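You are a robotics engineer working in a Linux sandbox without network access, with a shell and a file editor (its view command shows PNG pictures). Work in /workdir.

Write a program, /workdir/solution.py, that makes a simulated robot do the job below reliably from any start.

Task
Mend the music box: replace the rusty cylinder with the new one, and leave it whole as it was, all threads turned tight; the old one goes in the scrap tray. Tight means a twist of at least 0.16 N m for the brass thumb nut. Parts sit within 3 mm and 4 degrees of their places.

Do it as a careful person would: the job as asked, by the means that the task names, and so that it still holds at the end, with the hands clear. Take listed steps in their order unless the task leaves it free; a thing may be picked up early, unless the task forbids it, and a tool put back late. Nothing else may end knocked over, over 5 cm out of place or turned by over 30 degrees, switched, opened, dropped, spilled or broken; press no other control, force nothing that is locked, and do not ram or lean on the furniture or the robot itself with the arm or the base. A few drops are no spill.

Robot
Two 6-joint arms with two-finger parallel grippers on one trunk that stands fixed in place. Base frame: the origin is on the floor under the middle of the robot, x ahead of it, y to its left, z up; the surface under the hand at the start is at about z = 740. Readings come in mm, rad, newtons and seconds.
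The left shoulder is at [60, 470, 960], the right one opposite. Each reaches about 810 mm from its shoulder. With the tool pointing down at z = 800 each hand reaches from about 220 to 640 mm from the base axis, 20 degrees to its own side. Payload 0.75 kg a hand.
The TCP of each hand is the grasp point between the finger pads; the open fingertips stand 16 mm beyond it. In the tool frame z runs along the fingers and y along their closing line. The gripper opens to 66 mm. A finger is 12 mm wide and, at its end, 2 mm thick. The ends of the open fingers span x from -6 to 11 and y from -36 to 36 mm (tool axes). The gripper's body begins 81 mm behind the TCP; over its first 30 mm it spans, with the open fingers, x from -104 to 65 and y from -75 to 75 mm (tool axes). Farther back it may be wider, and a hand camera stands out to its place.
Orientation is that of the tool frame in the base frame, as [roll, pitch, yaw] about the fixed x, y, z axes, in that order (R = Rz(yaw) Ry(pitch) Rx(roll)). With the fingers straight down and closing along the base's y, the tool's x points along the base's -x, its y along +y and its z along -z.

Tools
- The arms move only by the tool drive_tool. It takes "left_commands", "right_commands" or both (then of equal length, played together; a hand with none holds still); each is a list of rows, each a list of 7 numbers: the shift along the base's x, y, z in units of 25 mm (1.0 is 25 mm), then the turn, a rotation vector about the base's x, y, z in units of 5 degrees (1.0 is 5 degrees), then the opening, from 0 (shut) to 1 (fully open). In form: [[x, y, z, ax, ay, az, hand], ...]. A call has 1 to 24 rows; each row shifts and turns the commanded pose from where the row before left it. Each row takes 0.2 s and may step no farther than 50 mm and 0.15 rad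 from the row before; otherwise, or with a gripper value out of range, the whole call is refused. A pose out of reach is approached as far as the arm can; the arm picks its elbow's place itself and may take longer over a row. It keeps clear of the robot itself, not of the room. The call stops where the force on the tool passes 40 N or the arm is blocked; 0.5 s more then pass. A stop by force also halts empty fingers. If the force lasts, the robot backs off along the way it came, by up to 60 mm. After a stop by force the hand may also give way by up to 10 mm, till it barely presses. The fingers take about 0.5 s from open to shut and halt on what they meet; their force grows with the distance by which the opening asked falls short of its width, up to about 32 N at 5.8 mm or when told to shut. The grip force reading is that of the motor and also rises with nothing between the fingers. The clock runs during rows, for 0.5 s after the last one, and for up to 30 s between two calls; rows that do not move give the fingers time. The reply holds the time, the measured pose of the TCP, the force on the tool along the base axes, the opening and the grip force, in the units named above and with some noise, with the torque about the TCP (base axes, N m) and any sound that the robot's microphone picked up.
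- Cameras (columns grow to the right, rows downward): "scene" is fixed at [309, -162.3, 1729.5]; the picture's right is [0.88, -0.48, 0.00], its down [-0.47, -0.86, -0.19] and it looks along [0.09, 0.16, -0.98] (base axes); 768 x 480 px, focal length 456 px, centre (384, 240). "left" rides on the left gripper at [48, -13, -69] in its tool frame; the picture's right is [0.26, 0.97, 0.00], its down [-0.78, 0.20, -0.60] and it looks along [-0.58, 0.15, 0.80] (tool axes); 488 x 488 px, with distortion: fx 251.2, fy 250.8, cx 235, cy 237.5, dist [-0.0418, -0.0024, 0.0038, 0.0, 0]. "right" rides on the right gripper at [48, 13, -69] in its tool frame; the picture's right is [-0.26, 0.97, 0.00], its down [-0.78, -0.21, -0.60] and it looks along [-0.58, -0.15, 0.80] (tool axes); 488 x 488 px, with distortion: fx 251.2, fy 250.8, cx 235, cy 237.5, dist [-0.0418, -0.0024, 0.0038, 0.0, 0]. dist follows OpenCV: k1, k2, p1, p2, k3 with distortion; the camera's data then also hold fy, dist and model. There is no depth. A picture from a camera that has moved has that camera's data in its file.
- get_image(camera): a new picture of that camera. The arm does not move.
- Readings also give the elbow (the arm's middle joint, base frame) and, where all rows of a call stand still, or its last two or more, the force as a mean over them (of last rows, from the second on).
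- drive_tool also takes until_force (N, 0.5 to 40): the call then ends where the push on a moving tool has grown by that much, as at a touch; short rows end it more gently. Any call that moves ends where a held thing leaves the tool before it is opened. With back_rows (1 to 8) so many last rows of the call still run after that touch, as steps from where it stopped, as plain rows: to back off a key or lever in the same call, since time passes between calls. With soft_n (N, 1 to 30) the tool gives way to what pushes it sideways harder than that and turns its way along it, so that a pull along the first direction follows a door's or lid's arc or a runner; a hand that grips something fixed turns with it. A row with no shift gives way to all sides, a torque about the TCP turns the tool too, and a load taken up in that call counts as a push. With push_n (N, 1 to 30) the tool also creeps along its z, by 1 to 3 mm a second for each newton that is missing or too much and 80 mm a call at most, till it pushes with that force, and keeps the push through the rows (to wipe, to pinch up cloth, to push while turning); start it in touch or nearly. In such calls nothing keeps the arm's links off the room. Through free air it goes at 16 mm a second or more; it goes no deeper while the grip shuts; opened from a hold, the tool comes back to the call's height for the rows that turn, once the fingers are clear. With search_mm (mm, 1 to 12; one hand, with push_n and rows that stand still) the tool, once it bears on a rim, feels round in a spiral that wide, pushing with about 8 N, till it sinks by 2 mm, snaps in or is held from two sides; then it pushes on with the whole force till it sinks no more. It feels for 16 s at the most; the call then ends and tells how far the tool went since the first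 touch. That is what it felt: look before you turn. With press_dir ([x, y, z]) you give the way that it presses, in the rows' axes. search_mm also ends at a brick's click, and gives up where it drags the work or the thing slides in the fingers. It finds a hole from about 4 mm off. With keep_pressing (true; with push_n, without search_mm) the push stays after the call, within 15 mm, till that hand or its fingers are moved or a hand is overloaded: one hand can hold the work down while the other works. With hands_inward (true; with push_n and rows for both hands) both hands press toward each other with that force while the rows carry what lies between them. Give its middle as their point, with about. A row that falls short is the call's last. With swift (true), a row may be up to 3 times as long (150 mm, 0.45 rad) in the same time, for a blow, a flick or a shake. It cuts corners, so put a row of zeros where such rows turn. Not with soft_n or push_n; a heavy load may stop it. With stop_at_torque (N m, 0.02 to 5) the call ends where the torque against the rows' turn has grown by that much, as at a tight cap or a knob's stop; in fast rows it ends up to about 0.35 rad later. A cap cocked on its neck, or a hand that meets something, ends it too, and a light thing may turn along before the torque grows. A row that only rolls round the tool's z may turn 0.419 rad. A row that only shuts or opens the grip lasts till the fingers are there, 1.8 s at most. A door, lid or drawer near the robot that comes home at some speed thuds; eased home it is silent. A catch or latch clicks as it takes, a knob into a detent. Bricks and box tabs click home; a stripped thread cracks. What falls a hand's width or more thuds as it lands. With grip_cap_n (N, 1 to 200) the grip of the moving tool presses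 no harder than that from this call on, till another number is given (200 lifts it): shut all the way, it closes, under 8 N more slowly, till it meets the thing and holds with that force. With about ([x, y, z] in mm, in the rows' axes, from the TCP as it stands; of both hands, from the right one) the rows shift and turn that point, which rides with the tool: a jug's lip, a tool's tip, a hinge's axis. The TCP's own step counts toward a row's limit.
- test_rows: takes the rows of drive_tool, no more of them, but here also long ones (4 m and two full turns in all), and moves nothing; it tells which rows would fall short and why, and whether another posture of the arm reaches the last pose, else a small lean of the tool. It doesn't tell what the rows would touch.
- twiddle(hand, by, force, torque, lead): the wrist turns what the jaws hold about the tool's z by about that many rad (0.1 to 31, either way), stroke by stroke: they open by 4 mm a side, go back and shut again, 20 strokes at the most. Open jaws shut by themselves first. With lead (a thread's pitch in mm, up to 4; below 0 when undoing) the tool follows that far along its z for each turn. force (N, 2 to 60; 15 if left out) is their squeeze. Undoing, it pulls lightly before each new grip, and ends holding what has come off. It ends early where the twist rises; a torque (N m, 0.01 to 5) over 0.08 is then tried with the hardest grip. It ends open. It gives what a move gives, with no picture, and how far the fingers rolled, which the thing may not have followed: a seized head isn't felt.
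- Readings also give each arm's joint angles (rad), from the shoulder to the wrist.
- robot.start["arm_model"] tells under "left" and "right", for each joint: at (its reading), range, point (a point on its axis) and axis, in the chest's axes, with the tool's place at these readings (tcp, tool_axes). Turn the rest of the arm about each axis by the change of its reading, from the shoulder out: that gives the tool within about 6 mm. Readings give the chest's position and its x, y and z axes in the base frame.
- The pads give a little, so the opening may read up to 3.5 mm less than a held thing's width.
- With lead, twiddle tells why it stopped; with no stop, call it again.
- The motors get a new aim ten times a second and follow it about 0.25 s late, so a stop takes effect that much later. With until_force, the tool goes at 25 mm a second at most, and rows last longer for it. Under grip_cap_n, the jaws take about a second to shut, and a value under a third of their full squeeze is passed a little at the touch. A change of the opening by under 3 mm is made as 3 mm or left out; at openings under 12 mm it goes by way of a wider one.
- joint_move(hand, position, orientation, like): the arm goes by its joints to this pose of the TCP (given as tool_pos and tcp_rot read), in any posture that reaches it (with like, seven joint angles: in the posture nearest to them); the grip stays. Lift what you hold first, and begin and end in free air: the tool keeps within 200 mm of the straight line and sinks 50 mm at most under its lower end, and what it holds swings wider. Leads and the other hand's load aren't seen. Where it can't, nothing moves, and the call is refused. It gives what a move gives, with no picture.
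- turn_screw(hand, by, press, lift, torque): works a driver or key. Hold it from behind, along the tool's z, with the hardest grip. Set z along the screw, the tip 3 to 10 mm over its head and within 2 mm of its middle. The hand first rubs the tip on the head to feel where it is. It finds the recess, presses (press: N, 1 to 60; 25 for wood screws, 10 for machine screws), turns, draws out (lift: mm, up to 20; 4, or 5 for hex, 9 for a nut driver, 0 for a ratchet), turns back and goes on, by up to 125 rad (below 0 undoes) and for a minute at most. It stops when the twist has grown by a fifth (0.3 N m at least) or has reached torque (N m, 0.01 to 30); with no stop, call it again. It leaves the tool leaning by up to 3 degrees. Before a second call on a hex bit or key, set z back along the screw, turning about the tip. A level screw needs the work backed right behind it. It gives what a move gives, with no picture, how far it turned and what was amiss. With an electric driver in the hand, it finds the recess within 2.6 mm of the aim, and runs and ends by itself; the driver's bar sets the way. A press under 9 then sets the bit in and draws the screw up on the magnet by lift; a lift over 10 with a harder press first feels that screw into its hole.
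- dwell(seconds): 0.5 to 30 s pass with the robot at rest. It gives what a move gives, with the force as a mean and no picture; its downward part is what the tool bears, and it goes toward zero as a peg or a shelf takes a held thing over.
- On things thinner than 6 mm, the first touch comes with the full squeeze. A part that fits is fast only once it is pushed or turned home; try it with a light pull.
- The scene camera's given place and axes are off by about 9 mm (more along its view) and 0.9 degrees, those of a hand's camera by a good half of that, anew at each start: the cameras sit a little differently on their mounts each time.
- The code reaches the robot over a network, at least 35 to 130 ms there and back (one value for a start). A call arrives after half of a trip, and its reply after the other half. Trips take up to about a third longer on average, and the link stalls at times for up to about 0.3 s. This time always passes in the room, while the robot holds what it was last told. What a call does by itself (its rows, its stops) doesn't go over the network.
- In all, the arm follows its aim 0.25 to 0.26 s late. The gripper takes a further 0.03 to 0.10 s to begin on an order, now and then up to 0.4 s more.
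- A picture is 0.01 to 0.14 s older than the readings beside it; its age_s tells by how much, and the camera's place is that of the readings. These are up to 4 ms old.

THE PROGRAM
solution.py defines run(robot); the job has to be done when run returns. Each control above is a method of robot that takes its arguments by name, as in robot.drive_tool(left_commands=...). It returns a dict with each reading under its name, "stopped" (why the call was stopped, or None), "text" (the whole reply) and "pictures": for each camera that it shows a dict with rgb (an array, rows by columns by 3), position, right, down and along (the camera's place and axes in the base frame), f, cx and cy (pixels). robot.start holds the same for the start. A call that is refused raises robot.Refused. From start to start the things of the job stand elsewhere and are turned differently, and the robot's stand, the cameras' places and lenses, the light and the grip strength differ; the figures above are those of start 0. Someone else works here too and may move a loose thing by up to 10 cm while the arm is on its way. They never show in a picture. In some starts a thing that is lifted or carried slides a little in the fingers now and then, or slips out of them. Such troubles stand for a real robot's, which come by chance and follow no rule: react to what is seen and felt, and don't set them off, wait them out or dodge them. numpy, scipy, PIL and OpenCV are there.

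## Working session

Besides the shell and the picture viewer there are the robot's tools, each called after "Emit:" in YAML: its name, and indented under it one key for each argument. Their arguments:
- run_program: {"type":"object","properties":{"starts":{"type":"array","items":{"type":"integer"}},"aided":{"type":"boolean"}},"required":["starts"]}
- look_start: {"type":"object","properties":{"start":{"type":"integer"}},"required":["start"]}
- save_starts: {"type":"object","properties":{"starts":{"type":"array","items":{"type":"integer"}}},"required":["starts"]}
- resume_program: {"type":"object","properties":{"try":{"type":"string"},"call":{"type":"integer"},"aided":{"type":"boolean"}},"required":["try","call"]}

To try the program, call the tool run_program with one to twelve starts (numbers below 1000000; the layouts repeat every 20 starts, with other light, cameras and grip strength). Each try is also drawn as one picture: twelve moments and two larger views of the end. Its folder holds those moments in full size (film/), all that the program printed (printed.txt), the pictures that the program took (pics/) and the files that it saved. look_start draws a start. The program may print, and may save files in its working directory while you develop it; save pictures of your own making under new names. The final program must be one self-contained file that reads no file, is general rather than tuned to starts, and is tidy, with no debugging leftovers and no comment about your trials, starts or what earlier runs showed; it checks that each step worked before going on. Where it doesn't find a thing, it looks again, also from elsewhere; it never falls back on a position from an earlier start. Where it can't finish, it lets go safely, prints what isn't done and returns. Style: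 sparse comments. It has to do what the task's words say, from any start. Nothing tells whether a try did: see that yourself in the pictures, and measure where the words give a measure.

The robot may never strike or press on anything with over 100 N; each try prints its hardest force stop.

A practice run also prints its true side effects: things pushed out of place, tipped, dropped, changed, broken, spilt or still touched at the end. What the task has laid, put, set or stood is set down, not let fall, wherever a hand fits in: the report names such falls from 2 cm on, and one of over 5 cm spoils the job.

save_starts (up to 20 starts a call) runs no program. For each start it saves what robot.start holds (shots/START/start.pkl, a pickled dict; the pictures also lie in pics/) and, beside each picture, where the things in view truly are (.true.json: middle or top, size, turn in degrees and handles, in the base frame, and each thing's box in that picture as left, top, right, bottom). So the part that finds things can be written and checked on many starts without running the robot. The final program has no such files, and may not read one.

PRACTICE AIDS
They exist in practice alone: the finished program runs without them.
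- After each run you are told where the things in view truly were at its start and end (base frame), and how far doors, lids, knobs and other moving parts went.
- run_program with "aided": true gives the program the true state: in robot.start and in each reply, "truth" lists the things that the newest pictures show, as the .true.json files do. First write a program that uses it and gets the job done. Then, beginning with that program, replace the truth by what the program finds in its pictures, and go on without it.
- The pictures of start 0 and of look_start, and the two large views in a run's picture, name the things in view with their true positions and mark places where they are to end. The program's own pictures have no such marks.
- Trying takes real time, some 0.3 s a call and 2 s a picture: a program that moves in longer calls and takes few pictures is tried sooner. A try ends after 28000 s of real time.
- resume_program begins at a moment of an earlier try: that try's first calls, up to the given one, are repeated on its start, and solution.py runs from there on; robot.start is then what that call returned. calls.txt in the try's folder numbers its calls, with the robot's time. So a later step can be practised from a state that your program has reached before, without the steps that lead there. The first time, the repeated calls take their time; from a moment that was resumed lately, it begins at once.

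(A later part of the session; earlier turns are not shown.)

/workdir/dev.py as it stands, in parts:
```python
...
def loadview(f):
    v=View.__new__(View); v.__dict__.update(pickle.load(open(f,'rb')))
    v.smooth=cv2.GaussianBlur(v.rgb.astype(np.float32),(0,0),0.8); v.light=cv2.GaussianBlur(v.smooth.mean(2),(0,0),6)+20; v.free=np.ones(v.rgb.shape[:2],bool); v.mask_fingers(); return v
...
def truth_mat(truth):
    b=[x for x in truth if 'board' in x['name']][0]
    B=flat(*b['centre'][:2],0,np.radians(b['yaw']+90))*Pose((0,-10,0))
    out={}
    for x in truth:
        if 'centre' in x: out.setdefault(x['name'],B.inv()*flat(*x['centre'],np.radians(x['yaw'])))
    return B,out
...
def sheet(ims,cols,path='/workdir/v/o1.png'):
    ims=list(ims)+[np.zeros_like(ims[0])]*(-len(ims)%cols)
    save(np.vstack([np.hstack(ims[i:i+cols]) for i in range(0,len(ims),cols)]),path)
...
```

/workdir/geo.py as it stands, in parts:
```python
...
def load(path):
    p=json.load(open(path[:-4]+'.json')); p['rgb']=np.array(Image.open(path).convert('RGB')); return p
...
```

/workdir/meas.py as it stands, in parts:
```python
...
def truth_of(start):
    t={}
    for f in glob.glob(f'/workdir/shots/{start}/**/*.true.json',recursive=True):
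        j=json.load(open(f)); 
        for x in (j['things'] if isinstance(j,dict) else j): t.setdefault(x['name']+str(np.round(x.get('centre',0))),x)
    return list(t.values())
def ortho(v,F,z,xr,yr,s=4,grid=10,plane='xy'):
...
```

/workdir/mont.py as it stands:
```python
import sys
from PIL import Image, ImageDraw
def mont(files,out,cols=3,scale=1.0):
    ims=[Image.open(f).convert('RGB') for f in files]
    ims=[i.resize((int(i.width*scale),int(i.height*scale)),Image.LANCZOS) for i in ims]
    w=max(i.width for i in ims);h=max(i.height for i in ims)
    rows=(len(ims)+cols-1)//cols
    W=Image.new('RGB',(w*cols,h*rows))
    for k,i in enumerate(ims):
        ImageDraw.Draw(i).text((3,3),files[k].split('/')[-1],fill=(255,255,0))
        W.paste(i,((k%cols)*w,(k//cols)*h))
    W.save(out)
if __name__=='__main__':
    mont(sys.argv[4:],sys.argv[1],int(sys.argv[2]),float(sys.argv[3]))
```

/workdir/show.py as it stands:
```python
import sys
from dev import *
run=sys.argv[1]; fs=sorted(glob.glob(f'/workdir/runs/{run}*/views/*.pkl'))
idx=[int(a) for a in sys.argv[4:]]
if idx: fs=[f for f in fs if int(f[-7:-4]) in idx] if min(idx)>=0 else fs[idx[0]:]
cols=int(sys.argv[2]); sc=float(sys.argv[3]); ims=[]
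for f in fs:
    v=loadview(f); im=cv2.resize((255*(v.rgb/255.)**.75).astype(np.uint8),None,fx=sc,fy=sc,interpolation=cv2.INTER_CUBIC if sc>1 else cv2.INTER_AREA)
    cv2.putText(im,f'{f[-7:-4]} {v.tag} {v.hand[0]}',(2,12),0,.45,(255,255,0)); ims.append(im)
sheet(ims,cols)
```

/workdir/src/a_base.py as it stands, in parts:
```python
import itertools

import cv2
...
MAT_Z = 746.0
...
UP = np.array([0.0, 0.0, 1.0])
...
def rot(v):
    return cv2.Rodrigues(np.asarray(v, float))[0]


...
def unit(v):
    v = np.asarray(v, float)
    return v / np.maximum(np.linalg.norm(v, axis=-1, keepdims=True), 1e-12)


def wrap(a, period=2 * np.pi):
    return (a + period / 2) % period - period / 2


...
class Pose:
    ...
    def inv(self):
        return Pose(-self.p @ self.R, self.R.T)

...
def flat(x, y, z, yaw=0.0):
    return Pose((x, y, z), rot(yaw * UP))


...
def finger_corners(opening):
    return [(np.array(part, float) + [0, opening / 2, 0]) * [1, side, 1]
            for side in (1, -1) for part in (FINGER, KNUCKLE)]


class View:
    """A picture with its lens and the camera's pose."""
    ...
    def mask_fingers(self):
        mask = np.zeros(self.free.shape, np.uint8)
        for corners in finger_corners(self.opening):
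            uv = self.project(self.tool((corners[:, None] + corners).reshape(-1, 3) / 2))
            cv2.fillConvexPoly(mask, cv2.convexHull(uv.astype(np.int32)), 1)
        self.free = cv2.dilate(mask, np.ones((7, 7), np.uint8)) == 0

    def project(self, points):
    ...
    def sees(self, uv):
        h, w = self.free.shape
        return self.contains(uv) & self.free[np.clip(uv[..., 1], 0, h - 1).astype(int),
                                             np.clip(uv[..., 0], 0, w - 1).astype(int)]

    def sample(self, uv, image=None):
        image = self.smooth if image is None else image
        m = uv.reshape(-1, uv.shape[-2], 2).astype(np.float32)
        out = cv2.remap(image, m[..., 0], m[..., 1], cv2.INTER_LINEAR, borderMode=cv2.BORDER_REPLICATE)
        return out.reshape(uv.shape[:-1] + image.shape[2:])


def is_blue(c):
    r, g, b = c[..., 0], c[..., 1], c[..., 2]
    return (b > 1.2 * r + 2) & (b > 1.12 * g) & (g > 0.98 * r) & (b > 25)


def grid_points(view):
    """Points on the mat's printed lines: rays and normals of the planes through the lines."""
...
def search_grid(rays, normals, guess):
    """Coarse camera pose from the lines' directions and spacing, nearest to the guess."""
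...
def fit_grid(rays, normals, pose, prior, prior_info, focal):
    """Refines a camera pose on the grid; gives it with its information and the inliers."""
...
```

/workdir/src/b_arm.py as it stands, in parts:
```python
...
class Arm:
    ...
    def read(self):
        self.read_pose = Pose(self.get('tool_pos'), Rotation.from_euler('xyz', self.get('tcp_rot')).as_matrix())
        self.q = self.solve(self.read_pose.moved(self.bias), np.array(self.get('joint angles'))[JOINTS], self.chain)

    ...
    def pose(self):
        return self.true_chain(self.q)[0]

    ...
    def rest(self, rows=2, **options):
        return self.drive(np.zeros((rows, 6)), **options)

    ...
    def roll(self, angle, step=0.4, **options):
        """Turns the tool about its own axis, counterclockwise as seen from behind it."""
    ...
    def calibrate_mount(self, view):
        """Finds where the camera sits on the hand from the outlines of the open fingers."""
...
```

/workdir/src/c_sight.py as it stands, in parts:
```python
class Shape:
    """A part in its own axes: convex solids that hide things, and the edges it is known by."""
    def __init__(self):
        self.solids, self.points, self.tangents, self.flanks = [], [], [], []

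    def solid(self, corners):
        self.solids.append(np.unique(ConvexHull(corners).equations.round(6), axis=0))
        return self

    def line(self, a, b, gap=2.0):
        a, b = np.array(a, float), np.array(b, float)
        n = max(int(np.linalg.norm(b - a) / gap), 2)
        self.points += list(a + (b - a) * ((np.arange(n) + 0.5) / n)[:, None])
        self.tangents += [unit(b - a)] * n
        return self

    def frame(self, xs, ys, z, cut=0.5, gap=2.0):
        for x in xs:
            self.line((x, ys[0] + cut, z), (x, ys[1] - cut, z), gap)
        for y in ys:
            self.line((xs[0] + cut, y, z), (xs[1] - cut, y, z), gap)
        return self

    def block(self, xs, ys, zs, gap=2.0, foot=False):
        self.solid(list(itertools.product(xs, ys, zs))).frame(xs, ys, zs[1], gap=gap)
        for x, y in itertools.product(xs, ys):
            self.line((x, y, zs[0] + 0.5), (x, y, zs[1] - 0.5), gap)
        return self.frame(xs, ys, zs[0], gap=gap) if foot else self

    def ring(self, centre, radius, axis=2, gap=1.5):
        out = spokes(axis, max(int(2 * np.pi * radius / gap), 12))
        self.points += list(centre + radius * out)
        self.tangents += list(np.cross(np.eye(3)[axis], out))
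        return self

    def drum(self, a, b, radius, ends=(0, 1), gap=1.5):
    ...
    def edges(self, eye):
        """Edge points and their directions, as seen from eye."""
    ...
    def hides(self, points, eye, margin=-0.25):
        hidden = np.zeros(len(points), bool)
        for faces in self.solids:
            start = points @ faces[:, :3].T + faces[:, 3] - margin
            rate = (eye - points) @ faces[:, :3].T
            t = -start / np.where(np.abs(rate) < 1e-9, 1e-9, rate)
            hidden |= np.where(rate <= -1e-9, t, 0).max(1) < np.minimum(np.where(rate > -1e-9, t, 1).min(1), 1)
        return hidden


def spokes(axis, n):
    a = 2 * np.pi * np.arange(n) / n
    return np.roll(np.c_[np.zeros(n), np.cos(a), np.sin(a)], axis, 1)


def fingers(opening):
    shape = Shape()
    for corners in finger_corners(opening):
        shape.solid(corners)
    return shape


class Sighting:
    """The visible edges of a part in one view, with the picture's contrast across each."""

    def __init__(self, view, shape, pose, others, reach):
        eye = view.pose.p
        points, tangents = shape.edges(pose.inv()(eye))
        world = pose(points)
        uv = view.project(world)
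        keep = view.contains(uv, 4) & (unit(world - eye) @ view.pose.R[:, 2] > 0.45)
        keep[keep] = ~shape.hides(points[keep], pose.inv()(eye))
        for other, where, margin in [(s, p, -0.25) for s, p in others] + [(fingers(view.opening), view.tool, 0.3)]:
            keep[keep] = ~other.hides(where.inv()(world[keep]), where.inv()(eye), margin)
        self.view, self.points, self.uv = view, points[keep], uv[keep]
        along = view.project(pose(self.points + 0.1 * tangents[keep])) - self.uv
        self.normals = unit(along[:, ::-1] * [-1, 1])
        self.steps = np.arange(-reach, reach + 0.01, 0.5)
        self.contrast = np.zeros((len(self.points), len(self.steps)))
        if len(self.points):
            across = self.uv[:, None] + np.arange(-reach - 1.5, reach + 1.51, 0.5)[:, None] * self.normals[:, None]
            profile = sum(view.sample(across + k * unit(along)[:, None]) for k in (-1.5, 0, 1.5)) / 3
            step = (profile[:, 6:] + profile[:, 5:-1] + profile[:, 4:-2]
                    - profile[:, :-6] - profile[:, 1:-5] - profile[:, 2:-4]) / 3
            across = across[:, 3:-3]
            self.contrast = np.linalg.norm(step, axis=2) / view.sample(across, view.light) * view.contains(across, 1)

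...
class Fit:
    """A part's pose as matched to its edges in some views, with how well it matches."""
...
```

View /workdir/v/o1.png

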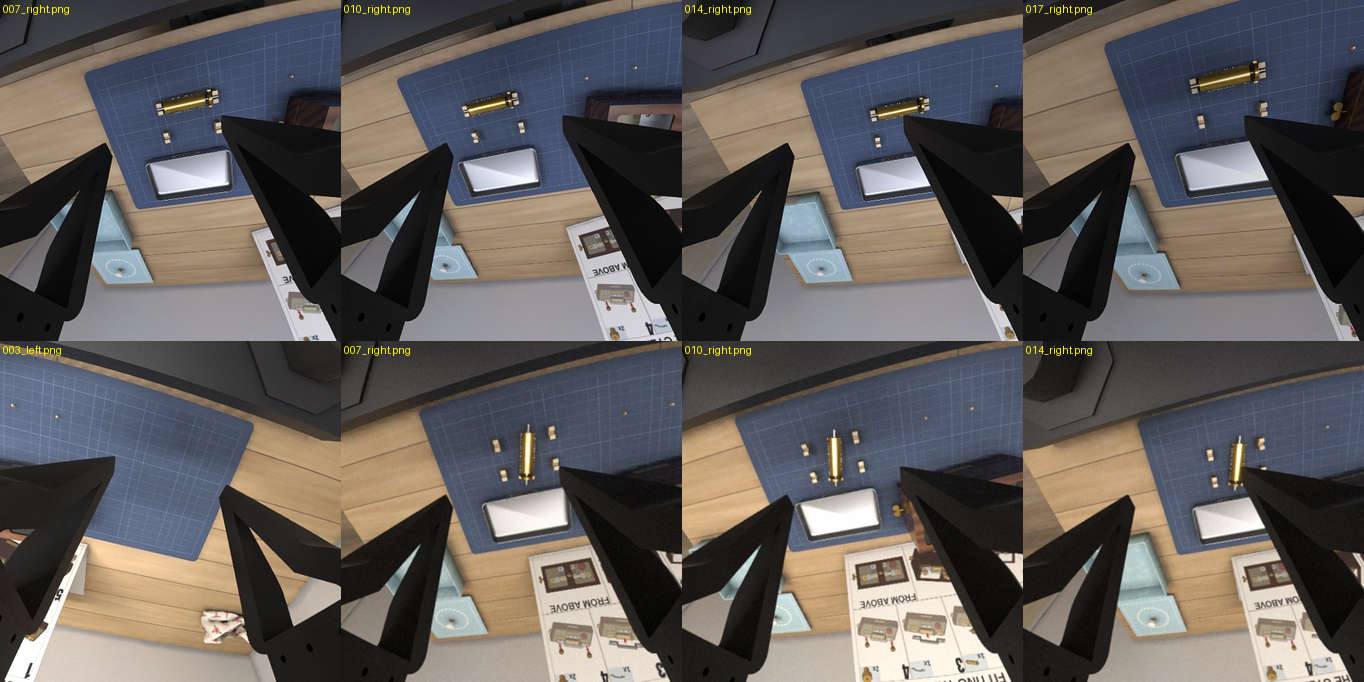

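```bash
cd /workdir; cat > t2.py <<'E'
from dev import *
import json
def pic(f):
    j=json.load(open(f[:-4]+'.json')); j['rgb']=cv2.imread(f)[...,::-1]; return j
class A(Arm):
    def __init__(s,name): s.name=name; s.errors,s.cov=np.zeros(26),np.diag(ERROR_SD**2)
    opening=66.
for d in sorted(glob.glob('runs/012_*')):
    for h in ('left','right'):
        fs=sorted(glob.glob(f'{d}/pics/*{h}.png')); out=[]
        vs=[View(pic(f)) for f in fs]
        for i,v in enumerate(vs[:3]):
            a=A(h); v.tool=v.given*CAMERA_MOUNT[h].inv(); v.mask_fingers()
            ok=a.calibrate_mount(v); s='%d %.2f %s'%(ok,a.mount_stat[1],a.mount_stat[0])
            if i==1:
                r,n=grid_points(v); g=Pose((-400,-40,0))*v.given
                P,info,c,sh=fit_grid(r,n,search_grid(r,n,g),g,np.eye(6)*1e-3,v.f[0]); s+=' grid %d %.2f'%(c,sh)
            out.append(s)
        v=vs[1]; v.smooth=np.max([w.smooth for w in vs[:2]],0); a=A(h); ok=a.calibrate_mount(v)
        print(d[-3:],h[0],' | '.join(out[1:]),'|| max %d %.2f %s'%(ok,a.mount_stat[1],a.mount_stat[0]))
E
python3 t2.py
```

```text
100 l 0 0.79 [ 46.71 -15.47 -67.74] grid 2378 1.00 || max 1 0.83 [ 46.64 -15.45 -68.01]
100 r 0 0.67 [ 47.69  13.51 -73.97] grid 2310 0.98 | 0 0.68 [ 47.65  13.46 -73.86] || max 0 0.70 [ 47.67  13.48 -73.81]
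101 l 0 0.67 [ 45.04 -10.67 -72.16] grid 2244 0.98 | 1 0.86 [ 45.24 -10.81 -72.66] || max 1 0.92 [ 45.12 -10.71 -72.39]
101 r 1 1.00 [ 47.17  15.59 -70.39] grid 1674 1.00 | 1 0.97 [ 47.17  15.59 -70.39] || max 1 1.00 [ 47.17  15.59 -70.37]
102 l 1 1.00 [ 48.37 -15.92 -77.39] grid 3050 1.00 | 1 0.85 [ 48.34 -15.88 -77.25] || max 1 1.00 [ 48.37 -15.92 -77.39]
102 r 0 0.73 [ 52.16  14.93 -71.51] grid 2228 0.99 | 0 0.80 [ 52.18  14.95 -71.74] || max 0 0.75 [ 52.2   14.97 -71.58]
103 l 1 0.93 [ 49.01 -16.06 -83.78] grid 2189 0.99 | 1 0.99 [ 49.04 -16.05 -83.71] || max 1 1.00 [ 49.01 -16.04 -83.7 ]
103 r 1 0.92 [ 47.02  10.54 -71.09] grid 776 0.64 | 1 0.91 [ 47.04  10.55 -71.1 ] || max 1 0.93 [ 47.01  10.54 -71.06]
104 l 1 0.91 [ 44.68 -13.66 -67.74] grid 2253 0.99 | 1 0.91 [ 44.69 -13.65 -67.8 ] || max 1 0.92 [ 44.69 -13.67 -67.83]
104 r 1 0.86 [ 46.64  11.28 -74.44] grid 1772 0.98 | 1 0.85 [ 46.66  11.29 -74.44] || max 1 0.93 [ 46.58  11.28 -74.46]
105 l 1 0.94 [ 46.06 -13.07 -69.17] grid 2990 0.97 | 1 0.99 [ 46.04 -13.05 -69.14] || max 1 0.99 [ 46.04 -13.06 -69.18]
105 r 1 0.95 [ 46.6    8.77 -72.92] grid 1578 0.98 | 1 0.86 [ 46.65   8.82 -73.04] || max 1 0.95 [ 46.57   8.77 -72.92]
106 l 0 0.55 [ 52.34 -16.7  -85.14] grid 1325 0.98 | 1 0.97 [ 47.31 -11.69 -73.31] || max 1 0.97 [ 47.32 -11.71 -73.33]
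106 r 1 0.82 [ 46.71  11.29 -71.58] grid 2019 0.99 | 1 0.82 [ 46.72  11.3  -71.57] || max 1 0.81 [ 46.7  11.3 -71.6]
107 l 0 0.80 [ 47.04 -12.57 -70.87] grid 1622 0.99 | 0 0.76 [ 47.07 -12.62 -71.03] || max 1 0.97 [ 47.04 -12.57 -70.87]
107 r 1 1.00 [ 46.15  11.09 -74.91] grid 2244 0.99 | 1 1.00 [ 46.15  11.08 -74.91] || max 1 1.00 [ 46.08  11.1  -74.96]
108 l 1 0.85 [ 47.66 -12.41 -67.78] grid 1614 0.99 | 1 0.92 [ 47.58 -12.39 -68.15] || max 1 0.88 [ 47.55 -12.4  -68.16]
108 r 1 1.00 [ 45.2   13.44 -79.97] grid 1773 0.99 | 1 0.98 [ 45.21  13.46 -80.08] || max 1 1.00 [ 45.21  13.45 -79.99]
109 l 1 1.00 [ 49.7  -16.14 -76.16] grid 2487 0.99 | 0 0.63 [ 47.6  -13.79 -71.38] || max 1 1.00 [ 49.7  -16.14 -76.18]
109 r 1 0.86 [ 48.65  11.15 -73.04] grid 2027 0.97 | 1 0.89 [ 48.66  11.13 -72.99] || max 1 0.90 [ 48.65  11.15 -72.9 ]
```

```bash
cd /workdir; python3 mont.py v/o1.png 5 0.62 $(for s in 101 103 104 107 109; do ls runs/012_start$s/pics/*left.png | tail -1; done) $(for s in 101 103 104 107 109; do ls runs/012_start$s/pics/*right.png | tail -1; done)
```

```text
(no output)
```

View /workdir/v/o1.png

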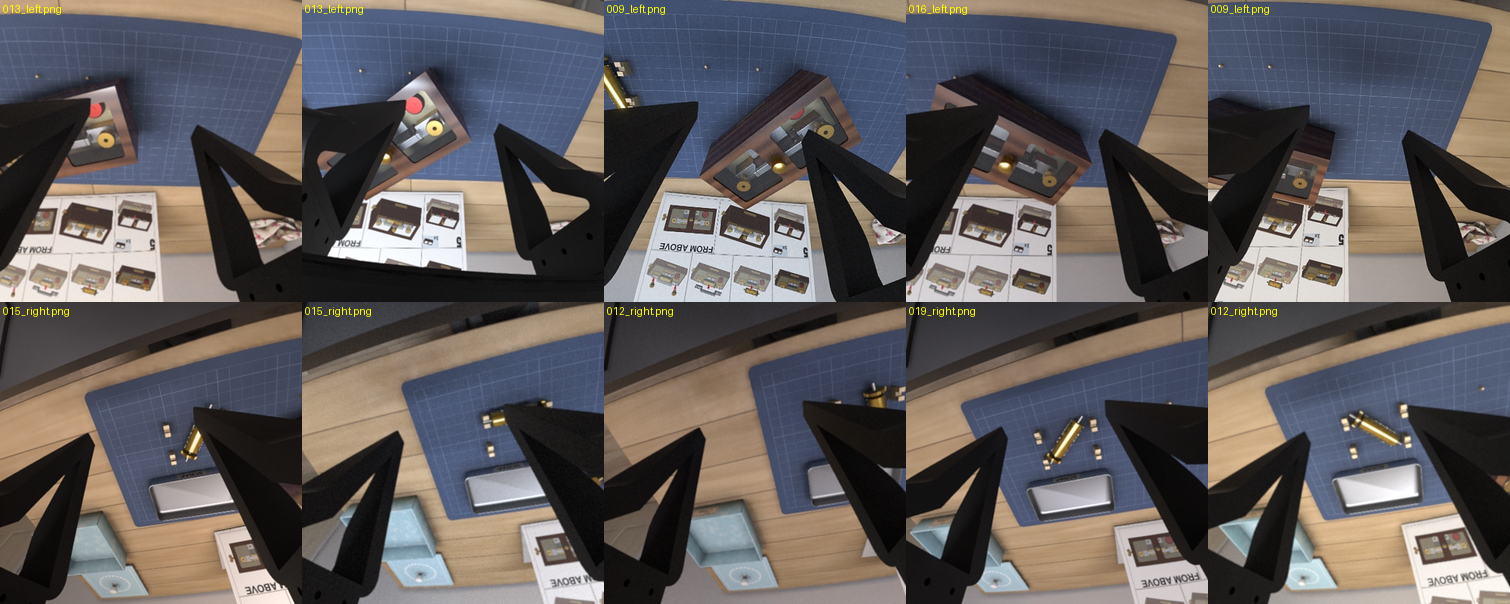

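```bash
cd /workdir; cat > lay.py <<'E'
from meas import *
def layout(s):
    T=truth_of(s); B,t=truth_mat(T); Bi=B.inv()
    c=t['glazed cover']; case=flat(*c.p[:2],746,c.yaw)
    return B,t,case,Bi([60,470,0])[:2],Bi([60,-470,0])[:2]
if __name__=='__main__':
  for s in range(20):
    B,t,case,fl,fr=layout(s); r=lambda p,f=fl:np.linalg.norm(np.array(p)[:2]-f)
    n=t['new cylinder']; tr=t['scrap tray']; d=case.p[:2]-fl
    print('%2d footL %5.0f %4.0f case %4.0f %4.0f %5.0f dir %4.0f knob %3.0f bar %3.0f %3.0f %3.0f nuts %3.0f %3.0f | new %4.0f %4.0f %3.0f %4.0f rR %3.0f rL %3.0f tray %3.0f %4.0f %4.0f rR %3.0f rL %3.0f'%(s,*fl,*case.p[:2],np.degrees(case.yaw),np.degrees(np.arctan2(d[1],d[0])),r(case.p),r(case((-40,12,0))),r(case((0,12,0))),r(case((40,12,0))),r(case((-82,12,0))),r(case((82,12,0))),*n.p,np.degrees(n.yaw),r(n.p,fr),r(n.p),*tr.p[:2],np.degrees(tr.yaw),r(tr.p,fr),r(tr.p)))
E
python3 lay.py
```

```text
 0 footL  -329  454 case   28   72   -99 dir  -47 knob 523 bar 509 532 557 nuts 487 586 | new  -78 -230 767  -90 rR 359 rL 729 tray  87 -251  -90 rR 478 rL 819
 1 footL  -361  413 case   -0   20   -74 dir  -47 knob 533 bar 504 539 575 nuts 468 613 | new  -57 -228 760  149 rR 404 rL 709 tray  85 -252  -90 rR 497 rL 801
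 2 footL  -302  441 case   88   16   -86 dir  -47 knob 577 bar 554 584 616 nuts 524 650 | new  -49 -228 760  167 rR 371 rL 715 tray  82 -252  -90 rR 457 rL 792
 3 footL  -340  401 case   21   34   -53 dir  -45 knob 516 bar 478 517 557 nuts 436 598 | new  -79 -230 767  -90 rR 415 rL 683 tray  86 -251  -90 rR 529 rL 779
 4 footL  -346  304 case   36   88   -46 dir  -30 knob 439 bar 405 442 481 nuts 365 521 | new  -52 -207 760   14 rR 511 rL 589 tray  84 -253  -90 rR 564 rL 703
 5 footL  -280  394 case   42   51   -87 dir  -47 knob 471 bar 449 479 510 nuts 421 543 | new  -42 -230 760  131 rR 416 rL 667 tray  87 -251  -90 rR 496 rL 742
 6 footL  -359  520 case   31  177   -44 dir  -41 knob 520 bar 480 520 560 nuts 439 602 | new  -58 -241 760  -21 rR 336 rL 818 tray  83 -253  -90 rR 457 rL 890
 7 footL  -359  491 case   16  163  -118 dir  -41 knob 498 bar 503 510 520 nuts 498 534 | new  -58 -234 760  135 rR 357 rL 785 tray  85 -253  -90 rR 471 rL 866
 8 footL  -355  465 case   23   53   -49 dir  -47 knob 559 bar 520 560 600 nuts 478 641 | new  -65 -212 760  157 rR 391 rL 736 tray  84 -252  -90 rR 492 rL 841
 9 footL  -332  477 case   63   40  -106 dir  -48 knob 589 bar 580 599 621 nuts 561 646 | new  -53 -230 760   46 rR 363 rL 760 tray  86 -252  -90 rR 468 rL 840
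10 footL  -359  451 case  -16  157   -89 dir  -41 knob 452 bar 436 461 488 nuts 412 518 | new  -51 -246 760  -17 rR 380 rL 762 tray  85 -253  -90 rR 488 rL 831
11 footL  -317  488 case   42   98  -107 dir  -47 knob 529 bar 521 539 560 nuts 504 584 | new  -48 -224 760  -84 rR 365 rL 761 tray  82 -253  -90 rR 461 rL 842
12 footL  -291  365 case    9   96   -69 dir  -42 knob 403 bar 374 409 445 nuts 339 483 | new  -78 -231 767  -90 rR 413 rL 633 tray  70 -199  119 rR 533 rL 670
13 footL  -397  397 case   31  191   -62 dir  -26 knob 475 bar 451 482 515 nuts 420 550 | new  -79 -230 767  -90 rR 446 rL 703 tray  86 -252  -90 rR 564 rL 809
14 footL  -290  423 case   57   54   -69 dir  -47 knob 506 bar 475 511 548 nuts 437 587 | new  -82 -230 767  -90 rR 364 rL 685 tray  82 -252  -90 rR 470 rL 771
15 footL  -347  472 case   24  111   -37 dir  -44 knob 518 bar 477 516 556 nuts 435 598 | new  -46 -272 760 -104 rR 359 rL 803 tray  85 -252  -90 rR 483 rL 843
16 footL  -356  438 case   72   32  -105 dir  -43 knob 590 bar 583 601 621 nuts 567 644 | new  -81 -230 767  -90 rR 364 rL 722 tray  84 -252  -90 rR 478 rL 819
17 footL  -328  458 case    2   40   -95 dir  -52 knob 532 bar 513 541 570 nuts 485 602 | new  -53 -218 760 -158 rR 393 rL 730 tray  86 -252  -90 rR 489 rL 822
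18 footL  -391  500 case   30  151  -132 dir  -40 knob 547 bar 562 559 559 nuts 568 562 | new  -79 -230 767  -90 rR 376 rL 794 tray  80 -211 -118 rR 524 rL 853
19 footL  -342  503 case   80  183   -95 dir  -37 knob 530 bar 521 540 562 nuts 502 587 | new  -80 -230 767  -90 rR 347 rL 778 tray  84 -253  -90 rR 480 rL 868
```

```bash
cd /workdir; python3 show.py 007 5 0.6
```

```text
(no output)
```

View /workdir/v/o1.png

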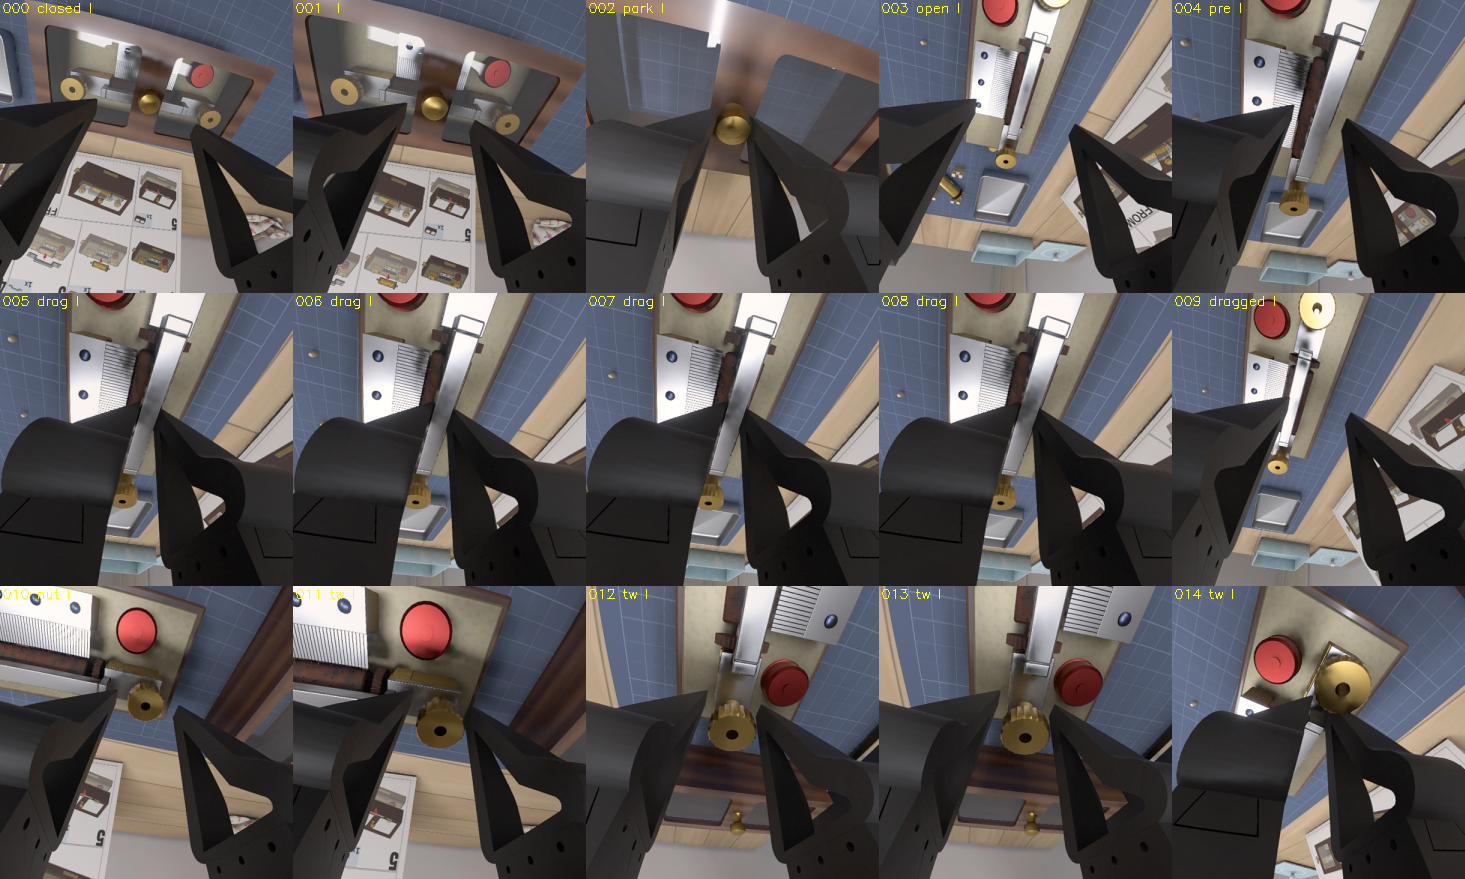

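```bash
cd /workdir; python3 - <<'E'
import re
p='src/c_sight.py'; s=open(p).read()
s=s.replace('''        self.solids, self.points, self.tangents, self.flanks = [], [], [], []

    def solid(self, corners):
        self.solids.append(np.unique(ConvexHull(corners).equations.round(6), axis=0))
        return self
''','''        self.solids, self.points, self.tangents, self.flanks = [], [], [], []
        self.skin = np.zeros((0, 3))

    def solid(self, corners):
        hull = ConvexHull(corners)
        self.solids.append(np.unique(hull.equations.round(6), axis=0))
        pairs = {tuple(sorted(pair)) for face in hull.simplices for pair in itertools.combinations(face, 2)}
        skin = np.vstack([self.skin] + [np.linspace(a, b, int(np.linalg.norm(b - a) / 5) + 2)
                                        for a, b in hull.points[np.array(sorted(pairs))]])
        self.skin = skin[np.unique(np.round(skin / 2.5), axis=0, return_index=True)[1]]
        return self

    def box(self, xs, ys, zs):
        return self.solid(list(itertools.product(xs, ys, zs)))
''')
s=s.replace("self.solid(list(itertools.product(xs, ys, zs))).frame(xs, ys, zs[1], gap=gap)","self.box(xs, ys, zs).frame(xs, ys, zs[1], gap=gap)")
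s=s.replace('''        return hidden


def spokes''','''        return hidden

    def distance(self, points):
        """At most the distance from each point to the shape; below zero inside it."""
        starts = np.cumsum([0] + [len(faces) for faces in self.solids[:-1]])
        faces = np.vstack(self.solids)
        return np.maximum.reduceat(points @ faces[:, :3].T + faces[:, 3], starts, axis=1).min(1)


def clearance(movers, things, enough=40.0):
    """The least gap between two lists of (shape, pose), up to enough."""
    least = enough
    for pair in itertools.product(movers, things):
        for (a, at), (b, where) in (pair, pair[::-1]):
            points = (where.inv() * at)(a.skin)
            points = points[np.all((points > b.skin.min(0) - enough) & (points < b.skin.max(0) + enough), axis=1)]
            if len(points):
                least = min(least, b.distance(points).min())
    return least


def spokes''')
s=s.replace('''def fingers(opening):
    shape = Shape()
    for corners in finger_corners(opening):
        shape.solid(corners)
    return shape
''','''@functools.lru_cache(None)
def hand_shape(opening, whole=True):
    shape = Shape()
    for corners in finger_corners(opening):
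        shape.solid(corners)
    if whole:
        shape.box((-104, 65), (-75, 75), (-81, -180)).box((25, 75), (-38, 38), (-52, -81))
    return shape
''')
s=s.replace('''        for other, where, margin in [(s, p, -0.25) for s, p in others] + [(fingers(view.opening), view.tool, 0.3)]:
''','''        fingers = (hand_shape(round(view.opening), False), view.tool, 0.3)
        for other, where, margin in [(s, p, -0.25) for s, p in others] + [fingers]:
''')
s+='''

def edge_map(views, xs, ys, z):
    """Seen from above at one level: how strong an edge is for each of eight directions."""
    X, Y = np.meshgrid(xs, ys, indexing='ij')
    points = np.dstack([X, Y, np.full_like(X, z)])
    total, weight = np.zeros((8,) + X.shape, np.float32), np.zeros(X.shape, np.float32)
    for view in views:
        uv = view.project(points)
        rays = unit(points - view.pose.p)
        seen = view.sees(uv) & (rays @ view.pose.R[:, 2] > 0.45) & (rays[..., 2] < -0.4)
        image, light = view.sample(uv), view.sample(uv, view.light)
        bare = cv2.erode(is_blue(image).astype(np.uint8), np.ones((3, 3), np.uint8)) > 0
        gx, gy = cv2.Sobel(image, -1, 0, 1) / 4, cv2.Sobel(image, -1, 1, 0) / 4
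        r = np.array([np.linalg.norm(gx * np.cos(a) + gy * np.sin(a), axis=2) for a in np.arange(8) * np.pi / 8])
        r = np.maximum(r - 1.5 * np.roll(r, 4, 0), 0) / light * ~bare
        total += np.array([cv2.dilate(m, np.ones((2, 2), np.uint8)) for m in r / (r + 0.12)]) * seen
        weight += seen
    return np.array([cv2.GaussianBlur(m, (0, 0), 0.8) for m in (total + 0.002) / (weight + 0.01)])


def scan(views, shape, rest, low, high, period, count=6):
    """Likely poses, between two corners on the mat, of a part that lies like rest but for its yaw."""
    cell = 2.0
    eye = rest.inv()(rest.p + 1e4 * UP)
    points, tangents = shape.edges(eye)
    up = rest.R.T @ UP
    keep = (np.abs(tangents @ up) < 0.5) & ~shape.hides(points, eye) & (shape.distance(points + 3 * up) > 0.3)
    every = max(keep.sum() // 90, 1)
    points, tangents = points[keep][::every] @ rest.R.T, tangents[keep][::every] @ rest.R.T
    pad = int(np.linalg.norm(points[:, :2], axis=1).max() / cell) + 2
    xs, ys = [np.arange(a - pad * cell, b + pad * cell, cell) for a, b in zip(low, high)]
    levels = np.round(points[:, 2] / 4)
    maps = {k: edge_map(views, xs, ys, rest.p[2] + points[levels == k, 2].mean()) for k in set(levels)}
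    nx, ny = len(xs) - 2 * pad, len(ys) - 2 * pad
    yaws = np.linspace(0, period, max(int(period * pad / 2.5), 1), endpoint=False)
    scores = np.zeros((len(yaws), nx, ny), np.float32)
    for score, yaw in zip(scores, yaws):
        index = pad + np.round(points @ rot(yaw * UP).T / cell).astype(int)
        bins = np.round((np.arctan2(tangents[:, 1], tangents[:, 0]) + yaw) * 8 / np.pi + 4).astype(int) % 8
        for (i, j, _), k, direction in zip(index, levels, bins):
            score += maps[k][direction, i:i + nx, j:j + ny]
    poses = []
    for _ in range(count):
        k, i, j = np.unravel_index(scores.argmax(), scores.shape)
        poses.append(Pose((xs[i + pad], ys[j + pad], rest.p[2]), rot(yaws[k] * UP) @ rest.R))
        near = np.abs(wrap(yaws - yaws[k], period)) < 0.3
        scores[near, max(i - 5, 0):i + 6, max(j - 5, 0):j + 6] = 0
    return poses
'''
open(p,'w').write(s)
p='src/a_base.py'; s=open(p).read()
s=s.replace('import itertools\n','import functools\nimport itertools\n',1); open(p,'w').write(s)
E
cat > src/d_parts.py <<'E'
def case_shape():
    s = Shape().block((-118.5, 118.5), (-59.6, 59.6), (0, 37.5), 5).block((-112, 112), (-51.8, 51.8), (39, 45.2), 4)
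    s.block((-33, 43), (-44, -2), (67.3, 69.3), 3).block((-33, 43), (-44, -24), (45, 67.3), 3)
    s.drum((-66, -28, 45), (-66, -28, 62), 16, gap=2.5).box((118, 143), (-20, 20), (2, 38))
    for k in (-1, 0, 1):
        s.ring(np.array([5.1 + 27 * k, -34, 69.8]), 3.4)
    for k in (-1, 1):
        s.block(sorted((47 * k, 93.7 * k)), (0.3, 23.7), (45, 72), 3, foot=True)
        s.drum((82 * k, 12, 72), (82 * k, 12, 84), 3, (), 1.0)
    return s


def cover_shape():
    s = Shape().block((-119.1, 119.1), (-59.1, 59.1), (0, 70), 4, foot=True)
    s.solids.clear()
    for k in (-1, 1):
        s.box(sorted((113 * k, 119.1 * k)), (-59.1, 59.1), (0, 70))
        s.box((-119.1, 119.1), sorted((53 * k, 59.1 * k)), (0, 70))
        s.box(sorted((104 * k, 119.1 * k)), (-59.1, 59.1), (65, 70))
        s.box((-119.1, 119.1), sorted((44 * k, 59.1 * k)), (65, 70))
        s.frame(sorted((16 * k, 104 * k)), (-44, 44), 70, cut=7, gap=3)
    return s.box((-16, 16), (-59.1, 59.1), (65, 70)).drum((0, 0, 84), (0, 0, 91.5), 10, (1,), 1.0)


def bridge_shape():
    s = Shape().block((-53, 53), (-5.7, 5.7), (15.3, 23.5), foot=True)
    for k in (-1, 1):
        s.block(sorted((47.1 * k, 93.9 * k)), (-11.8, 11.8), (0.2, 4.6), foot=True)
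        s.block(sorted((47.5 * k, 53 * k)), (-5.7, 5.7), (4.6, 23.5))
        s.ring(np.array([82 * k, 0, 4.8]), 3.5, gap=1.0)
    return s


def nut_shape():
    s = Shape().drum((0, 0, 16), (0, 0, 26), 13.1, (0,), 1.0).drum((0, 0, 0), (0, 0, 16), 7.3, (0,))
    s.solid(np.vstack([12.3 * spokes(2, 16) + 26.9 * UP, 20 * UP]))
    return s.ring(26.9 * UP, 12.3, gap=1.0).ring(26.9 * UP, 3.15, gap=0.6)


def cylinder_shape():
    s = Shape().drum((-33.5, 0, 0), (43.5, 0, 0), 12.8).drum((-45, 0, 0), (-40, 0, 0), 15.4)
    return s.drum((-58.5, 0, 0), (58.5, 0, 0), 3)


def tray_shape():
    s = Shape().box((-90, 90), (-50, 50), (0, 4)).frame((-94, 94), (-54, 54), 25, cut=14, gap=3)
    for k in (-1, 1):
        s.box(sorted((92 * k, 94 * k)), (-54, 54), (0, 25)).box((-94, 94), sorted((52 * k, 54 * k)), (0, 25))
    return s


def fittings_shape():
    """The cradles and pegs that are fixed on the board."""
    s = Shape()
    for x, y in itertools.product((-80, -20), (-177, -283)):
        s.box((x - 11.5, x + 11.5), (y - 5, y + 5), (MAT_Z, MAT_Z + 25))
    for y in (-45, 45):
        s.box((-94, -86), (y - 4, y + 4), (MAT_Z, MAT_Z + 9))
    return s


CASE, COVER, BRIDGE, NUT, CYLINDER = case_shape(), cover_shape(), bridge_shape(), nut_shape(), cylinder_shape()
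TRAY, FITTINGS = tray_shape(), fittings_shape()
TRUNK = Shape().box((60, 185), (-420, 420), (740, 812))
BACKDROP = Shape().solid([(x, y, z) for x, z in ((190, 740), (325, 1040), (345, 740)) for y in (-250, 250)])
COVER_SEAT, BRIDGE_SEAT, CYLINDER_SEAT = Pose((0, 0, 39)), Pose((0, 12, 72)), Pose((0, 12, 68.3))
NUT_SEATS = [Pose((-82, 12, 77)), Pose((82, 12, 77))]
E
cat > t3.py <<'E'
from dev import *
import time
ims=[]
for d in sorted(glob.glob('runs/012_*'))[1:]:
    V=[loadview(f) for f in sorted(glob.glob(d+'/views/*.pkl'))]
    T,base,fl,fr=pickle.load(open(d+'/truth.pkl','rb')); B,t=truth_mat(T)
    for name,sh,z,per,vs,lo,hi in (('glazed cover',COVER,785,np.pi,V,(-130,-200),(130,380)),('scrap tray',TRAY,746,np.pi,V,(-150,-380),(180,100)),('new cylinder',CYLINDER,763,2*np.pi,V,(-170,-400),(170,100))):
        t0=time.time(); C=scan(vs,sh,Pose((0,0,z)),lo,hi,per,4); t1=time.time()
        F=[Fit(vs,sh,c,(5,5,4,0,0,.06)) for c in C]
        print(d[-3:],name[:6],'%.1f %.1f'%(t1-t0,time.time()-t1),' | '.join('%4.0f %4.0f %3.0f %4.0f %.2f %d'%(*(f.pose.p-t[name].p)[:2],f.pose.p[2],np.degrees(wrap(f.pose.yaw-t[name].yaw,per)),f.share,f.count) for f in F))
E
python3 t3.py
```

```text
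101 glazed 0.5 0.2    0   -0 785   -0 0.43 486 |   -3   15 785    0 0.30 526 |  -25   88 785   -0 0.19 786 |  119   51 783   63 0.17 749
101 scrap  0.3 0.1   -1    9 746   -0 0.80 240 |   -1    9 746   -0 0.80 240 |   -1    2 745   -0 0.79 248 |   -1  -24 746   -0 0.60 295
101 new cy 0.5 0.2    0   -0 759    0 0.55 540 |  204  -45 758  119 0.28 648 |  202  -29 759  119 0.28 654 |  198  -44 758  -68 0.19 706
102 glazed 0.4 0.2   23   76 785   89 0.21 567 |   43   77 786   89 0.22 532 |    1    0 784    1 0.50 196 |   13 -222 789   83 0.17 751
102 scrap  0.2 0.1    3    9 744   -0 0.69 224 |    3    9 744   -0 0.69 224 |    2    1 745   -0 0.76 234 |    2  -27 745   -0 0.64 265
102 new cy 0.5 0.2    3    0 758    1 0.53 641 |  190  -43 765  100 0.28 663 |  190  -32 765  100 0.29 666 |  187  -41 762  -87 0.18 700
103 glazed 0.4 0.2    0   -0 786    0 0.57 411 |   -9   12 785    0 0.36 473 |    5   -7 786    0 0.44 390 |  106   15 786   39 0.25 506
103 scrap  0.2 0.1   -3   10 745   -0 0.68 268 |   -3   -8 746   -0 0.67 276 |   -3   10 745   -0 0.68 268 |   -3   10 745   -0 0.67 267
103 new cy 0.5 0.2    0    1 765   -1 0.45 470 |   -2  -10 769  178 0.33 539 |    2   14 758    0 0.30 485 |   -7   -2 760 -179 0.34 582
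104 glazed 0.4 0.2   -0    1 785   -0 0.62 880 |  -11  -10 785   -0 0.35 825 |   10  -10 785    0 0.36 843 |  -11   13 783    0 0.33 910
104 scrap  0.2 0.1   26  305 749   44 0.41 241 |   37  292 752   44 0.44 237 |   19  300 746   55 0.23 242 |   55  309 754   44 0.30 252
104 new cy 0.5 0.1    2    0 760    0 0.47 570 |  188  179 758  127 0.24 306 |  180  181 765  -55 0.23 307 |    7    1 760 -180 0.40 374
105 glazed 0.4 0.2   21    1 785   -1 0.53 659 |   20   16 784   -1 0.35 722 |    5    0 785   -1 0.34 669 |   21  -14 784   -1 0.37 581
105 scrap  0.2 0.1   -2    6 744    0 0.78 208 |   -2    1 744    0 0.76 216 |   -2  -17 744    0 0.61 235 |   54  313 737    2 0.48 171
105 new cy 0.5 0.2   -1    2 757    1 0.50 583 |  -13    5 758  179 0.34 617 |   -4   -8 761    0 0.38 639 |    1    1 755 -180 0.34 612
106 glazed 0.4 0.2   -0   -0 785    0 0.59 640 |  -11   10 785    0 0.38 673 |   35  -34 785    0 0.32 511 |   69  -71 788   -1 0.28 447
106 scrap  0.2 0.1    1    3 747   -0 0.77 316 |    3   14 744   -0 0.69 316 |    2    1 745   -0 0.73 316 |    2  -54 745   -0 0.55 275
106 new cy 0.5 0.2    4   -1 756    1 0.51 660 |    4   -2 752 -179 0.35 631 |  207  -27 756  -71 0.29 692 |  207  -14 756  -70 0.27 693
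107 glazed 0.4 0.2    0    0 785    0 0.56 469 |  -14    8 785    0 0.33 510 |    0    0 785    0 0.55 469 |  104  -32 782  -79 0.22 443
107 scrap  0.2 0.1   -2    3 747   -0 0.73 316 |    0   13 744   -0 0.68 316 |    1   -6 743   -0 0.63 316 |    0   13 744   -0 0.67 316
107 new cy 0.5 0.2   -0   -0 760    0 0.48 644 |    1    0 755 -180 0.38 678 |   12  -12 764   -1 0.36 639 |  209  -18 754  133 0.25 683
108 glazed 0.4 0.2   -1   -0 785    1 0.59 265 |  -11   11 785    1 0.38 302 |  -20   22 786    1 0.31 331 |   95  -50 785   33 0.18 378
108 scrap  0.2 0.1    1    0 744   -0 0.74 316 |   -0   -9 746   -0 0.65 316 |    1   11 744   -0 0.69 316 |   -0   33 746   -0 0.51 310
108 new cy 0.5 0.2    2    0 759    0 0.53 650 |    5   -1 758 -179 0.38 681 |  213  -54 757  111 0.27 677 |  207  -58 758  -76 0.22 656
109 glazed 0.4 0.2   43   50 782   89 0.30 359 |   58   46 787  -90 0.34 355 |   40 -176 786  -71 0.19 848 |   38 -190 788  -77 0.16 903
109 scrap  0.2 0.1   -1    0 743   -0 0.69 316 |   -2   11 744   -0 0.67 316 |   -2   -9 745   -0 0.61 316 |   -2   11 744   -0 0.67 316
109 new cy 0.5 0.2   -0    0 757    0 0.49 696 |   -2   -0 756 -177 0.36 670 |    4   11 760 -174 0.31 670 |  205    4 754 -137 0.28 645/workdir/src/c_sight.py:61: RuntimeWarning: divide by zero encountered in scalar divide
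  k = radius / np.linalg.norm(out)
```

```bash
cd /workdir; cat > t3.py <<'E'
from meas import *
ims=[]
for s in (106,107,109):
    d=f'runs/012_start{s}'
    V=[loadview(f) for f in sorted(glob.glob(d+'/views/*.pkl'))]
    T,base,fl,fr=pickle.load(open(d+'/truth.pkl','rb')); B,t=truth_mat(T)
    ims.append(ortho(V[3],flat(*t['scrap tray'].p[:2],746,t['scrap tray'].yaw),25,(-110,110),(-70,70),s=2.2,grid=20))
d='runs/012_start105'
V=[loadview(f) for f in sorted(glob.glob(d+'/views/*.pkl'))]
for v in V[:3]:
    im=ortho(v,flat(0,0,0,-np.pi/2),746,(-484,484),(-308,308),s=.5,grid=100); cv2.rectangle(im,(int((484-440)/2),int((308-180)/2)),(int((484+420)/2),int((308+180)/2)),(255,0,0)); ims.append(im)
print([i.shape for i in ims]); sheet([i[:308,:484] for i in ims],3)
E
python3 t3.py
```

```text
[(308, 484, 3), (308, 484, 3), (308, 484, 3), (308, 484, 3), (308, 484, 3), (308, 484, 3)]
```

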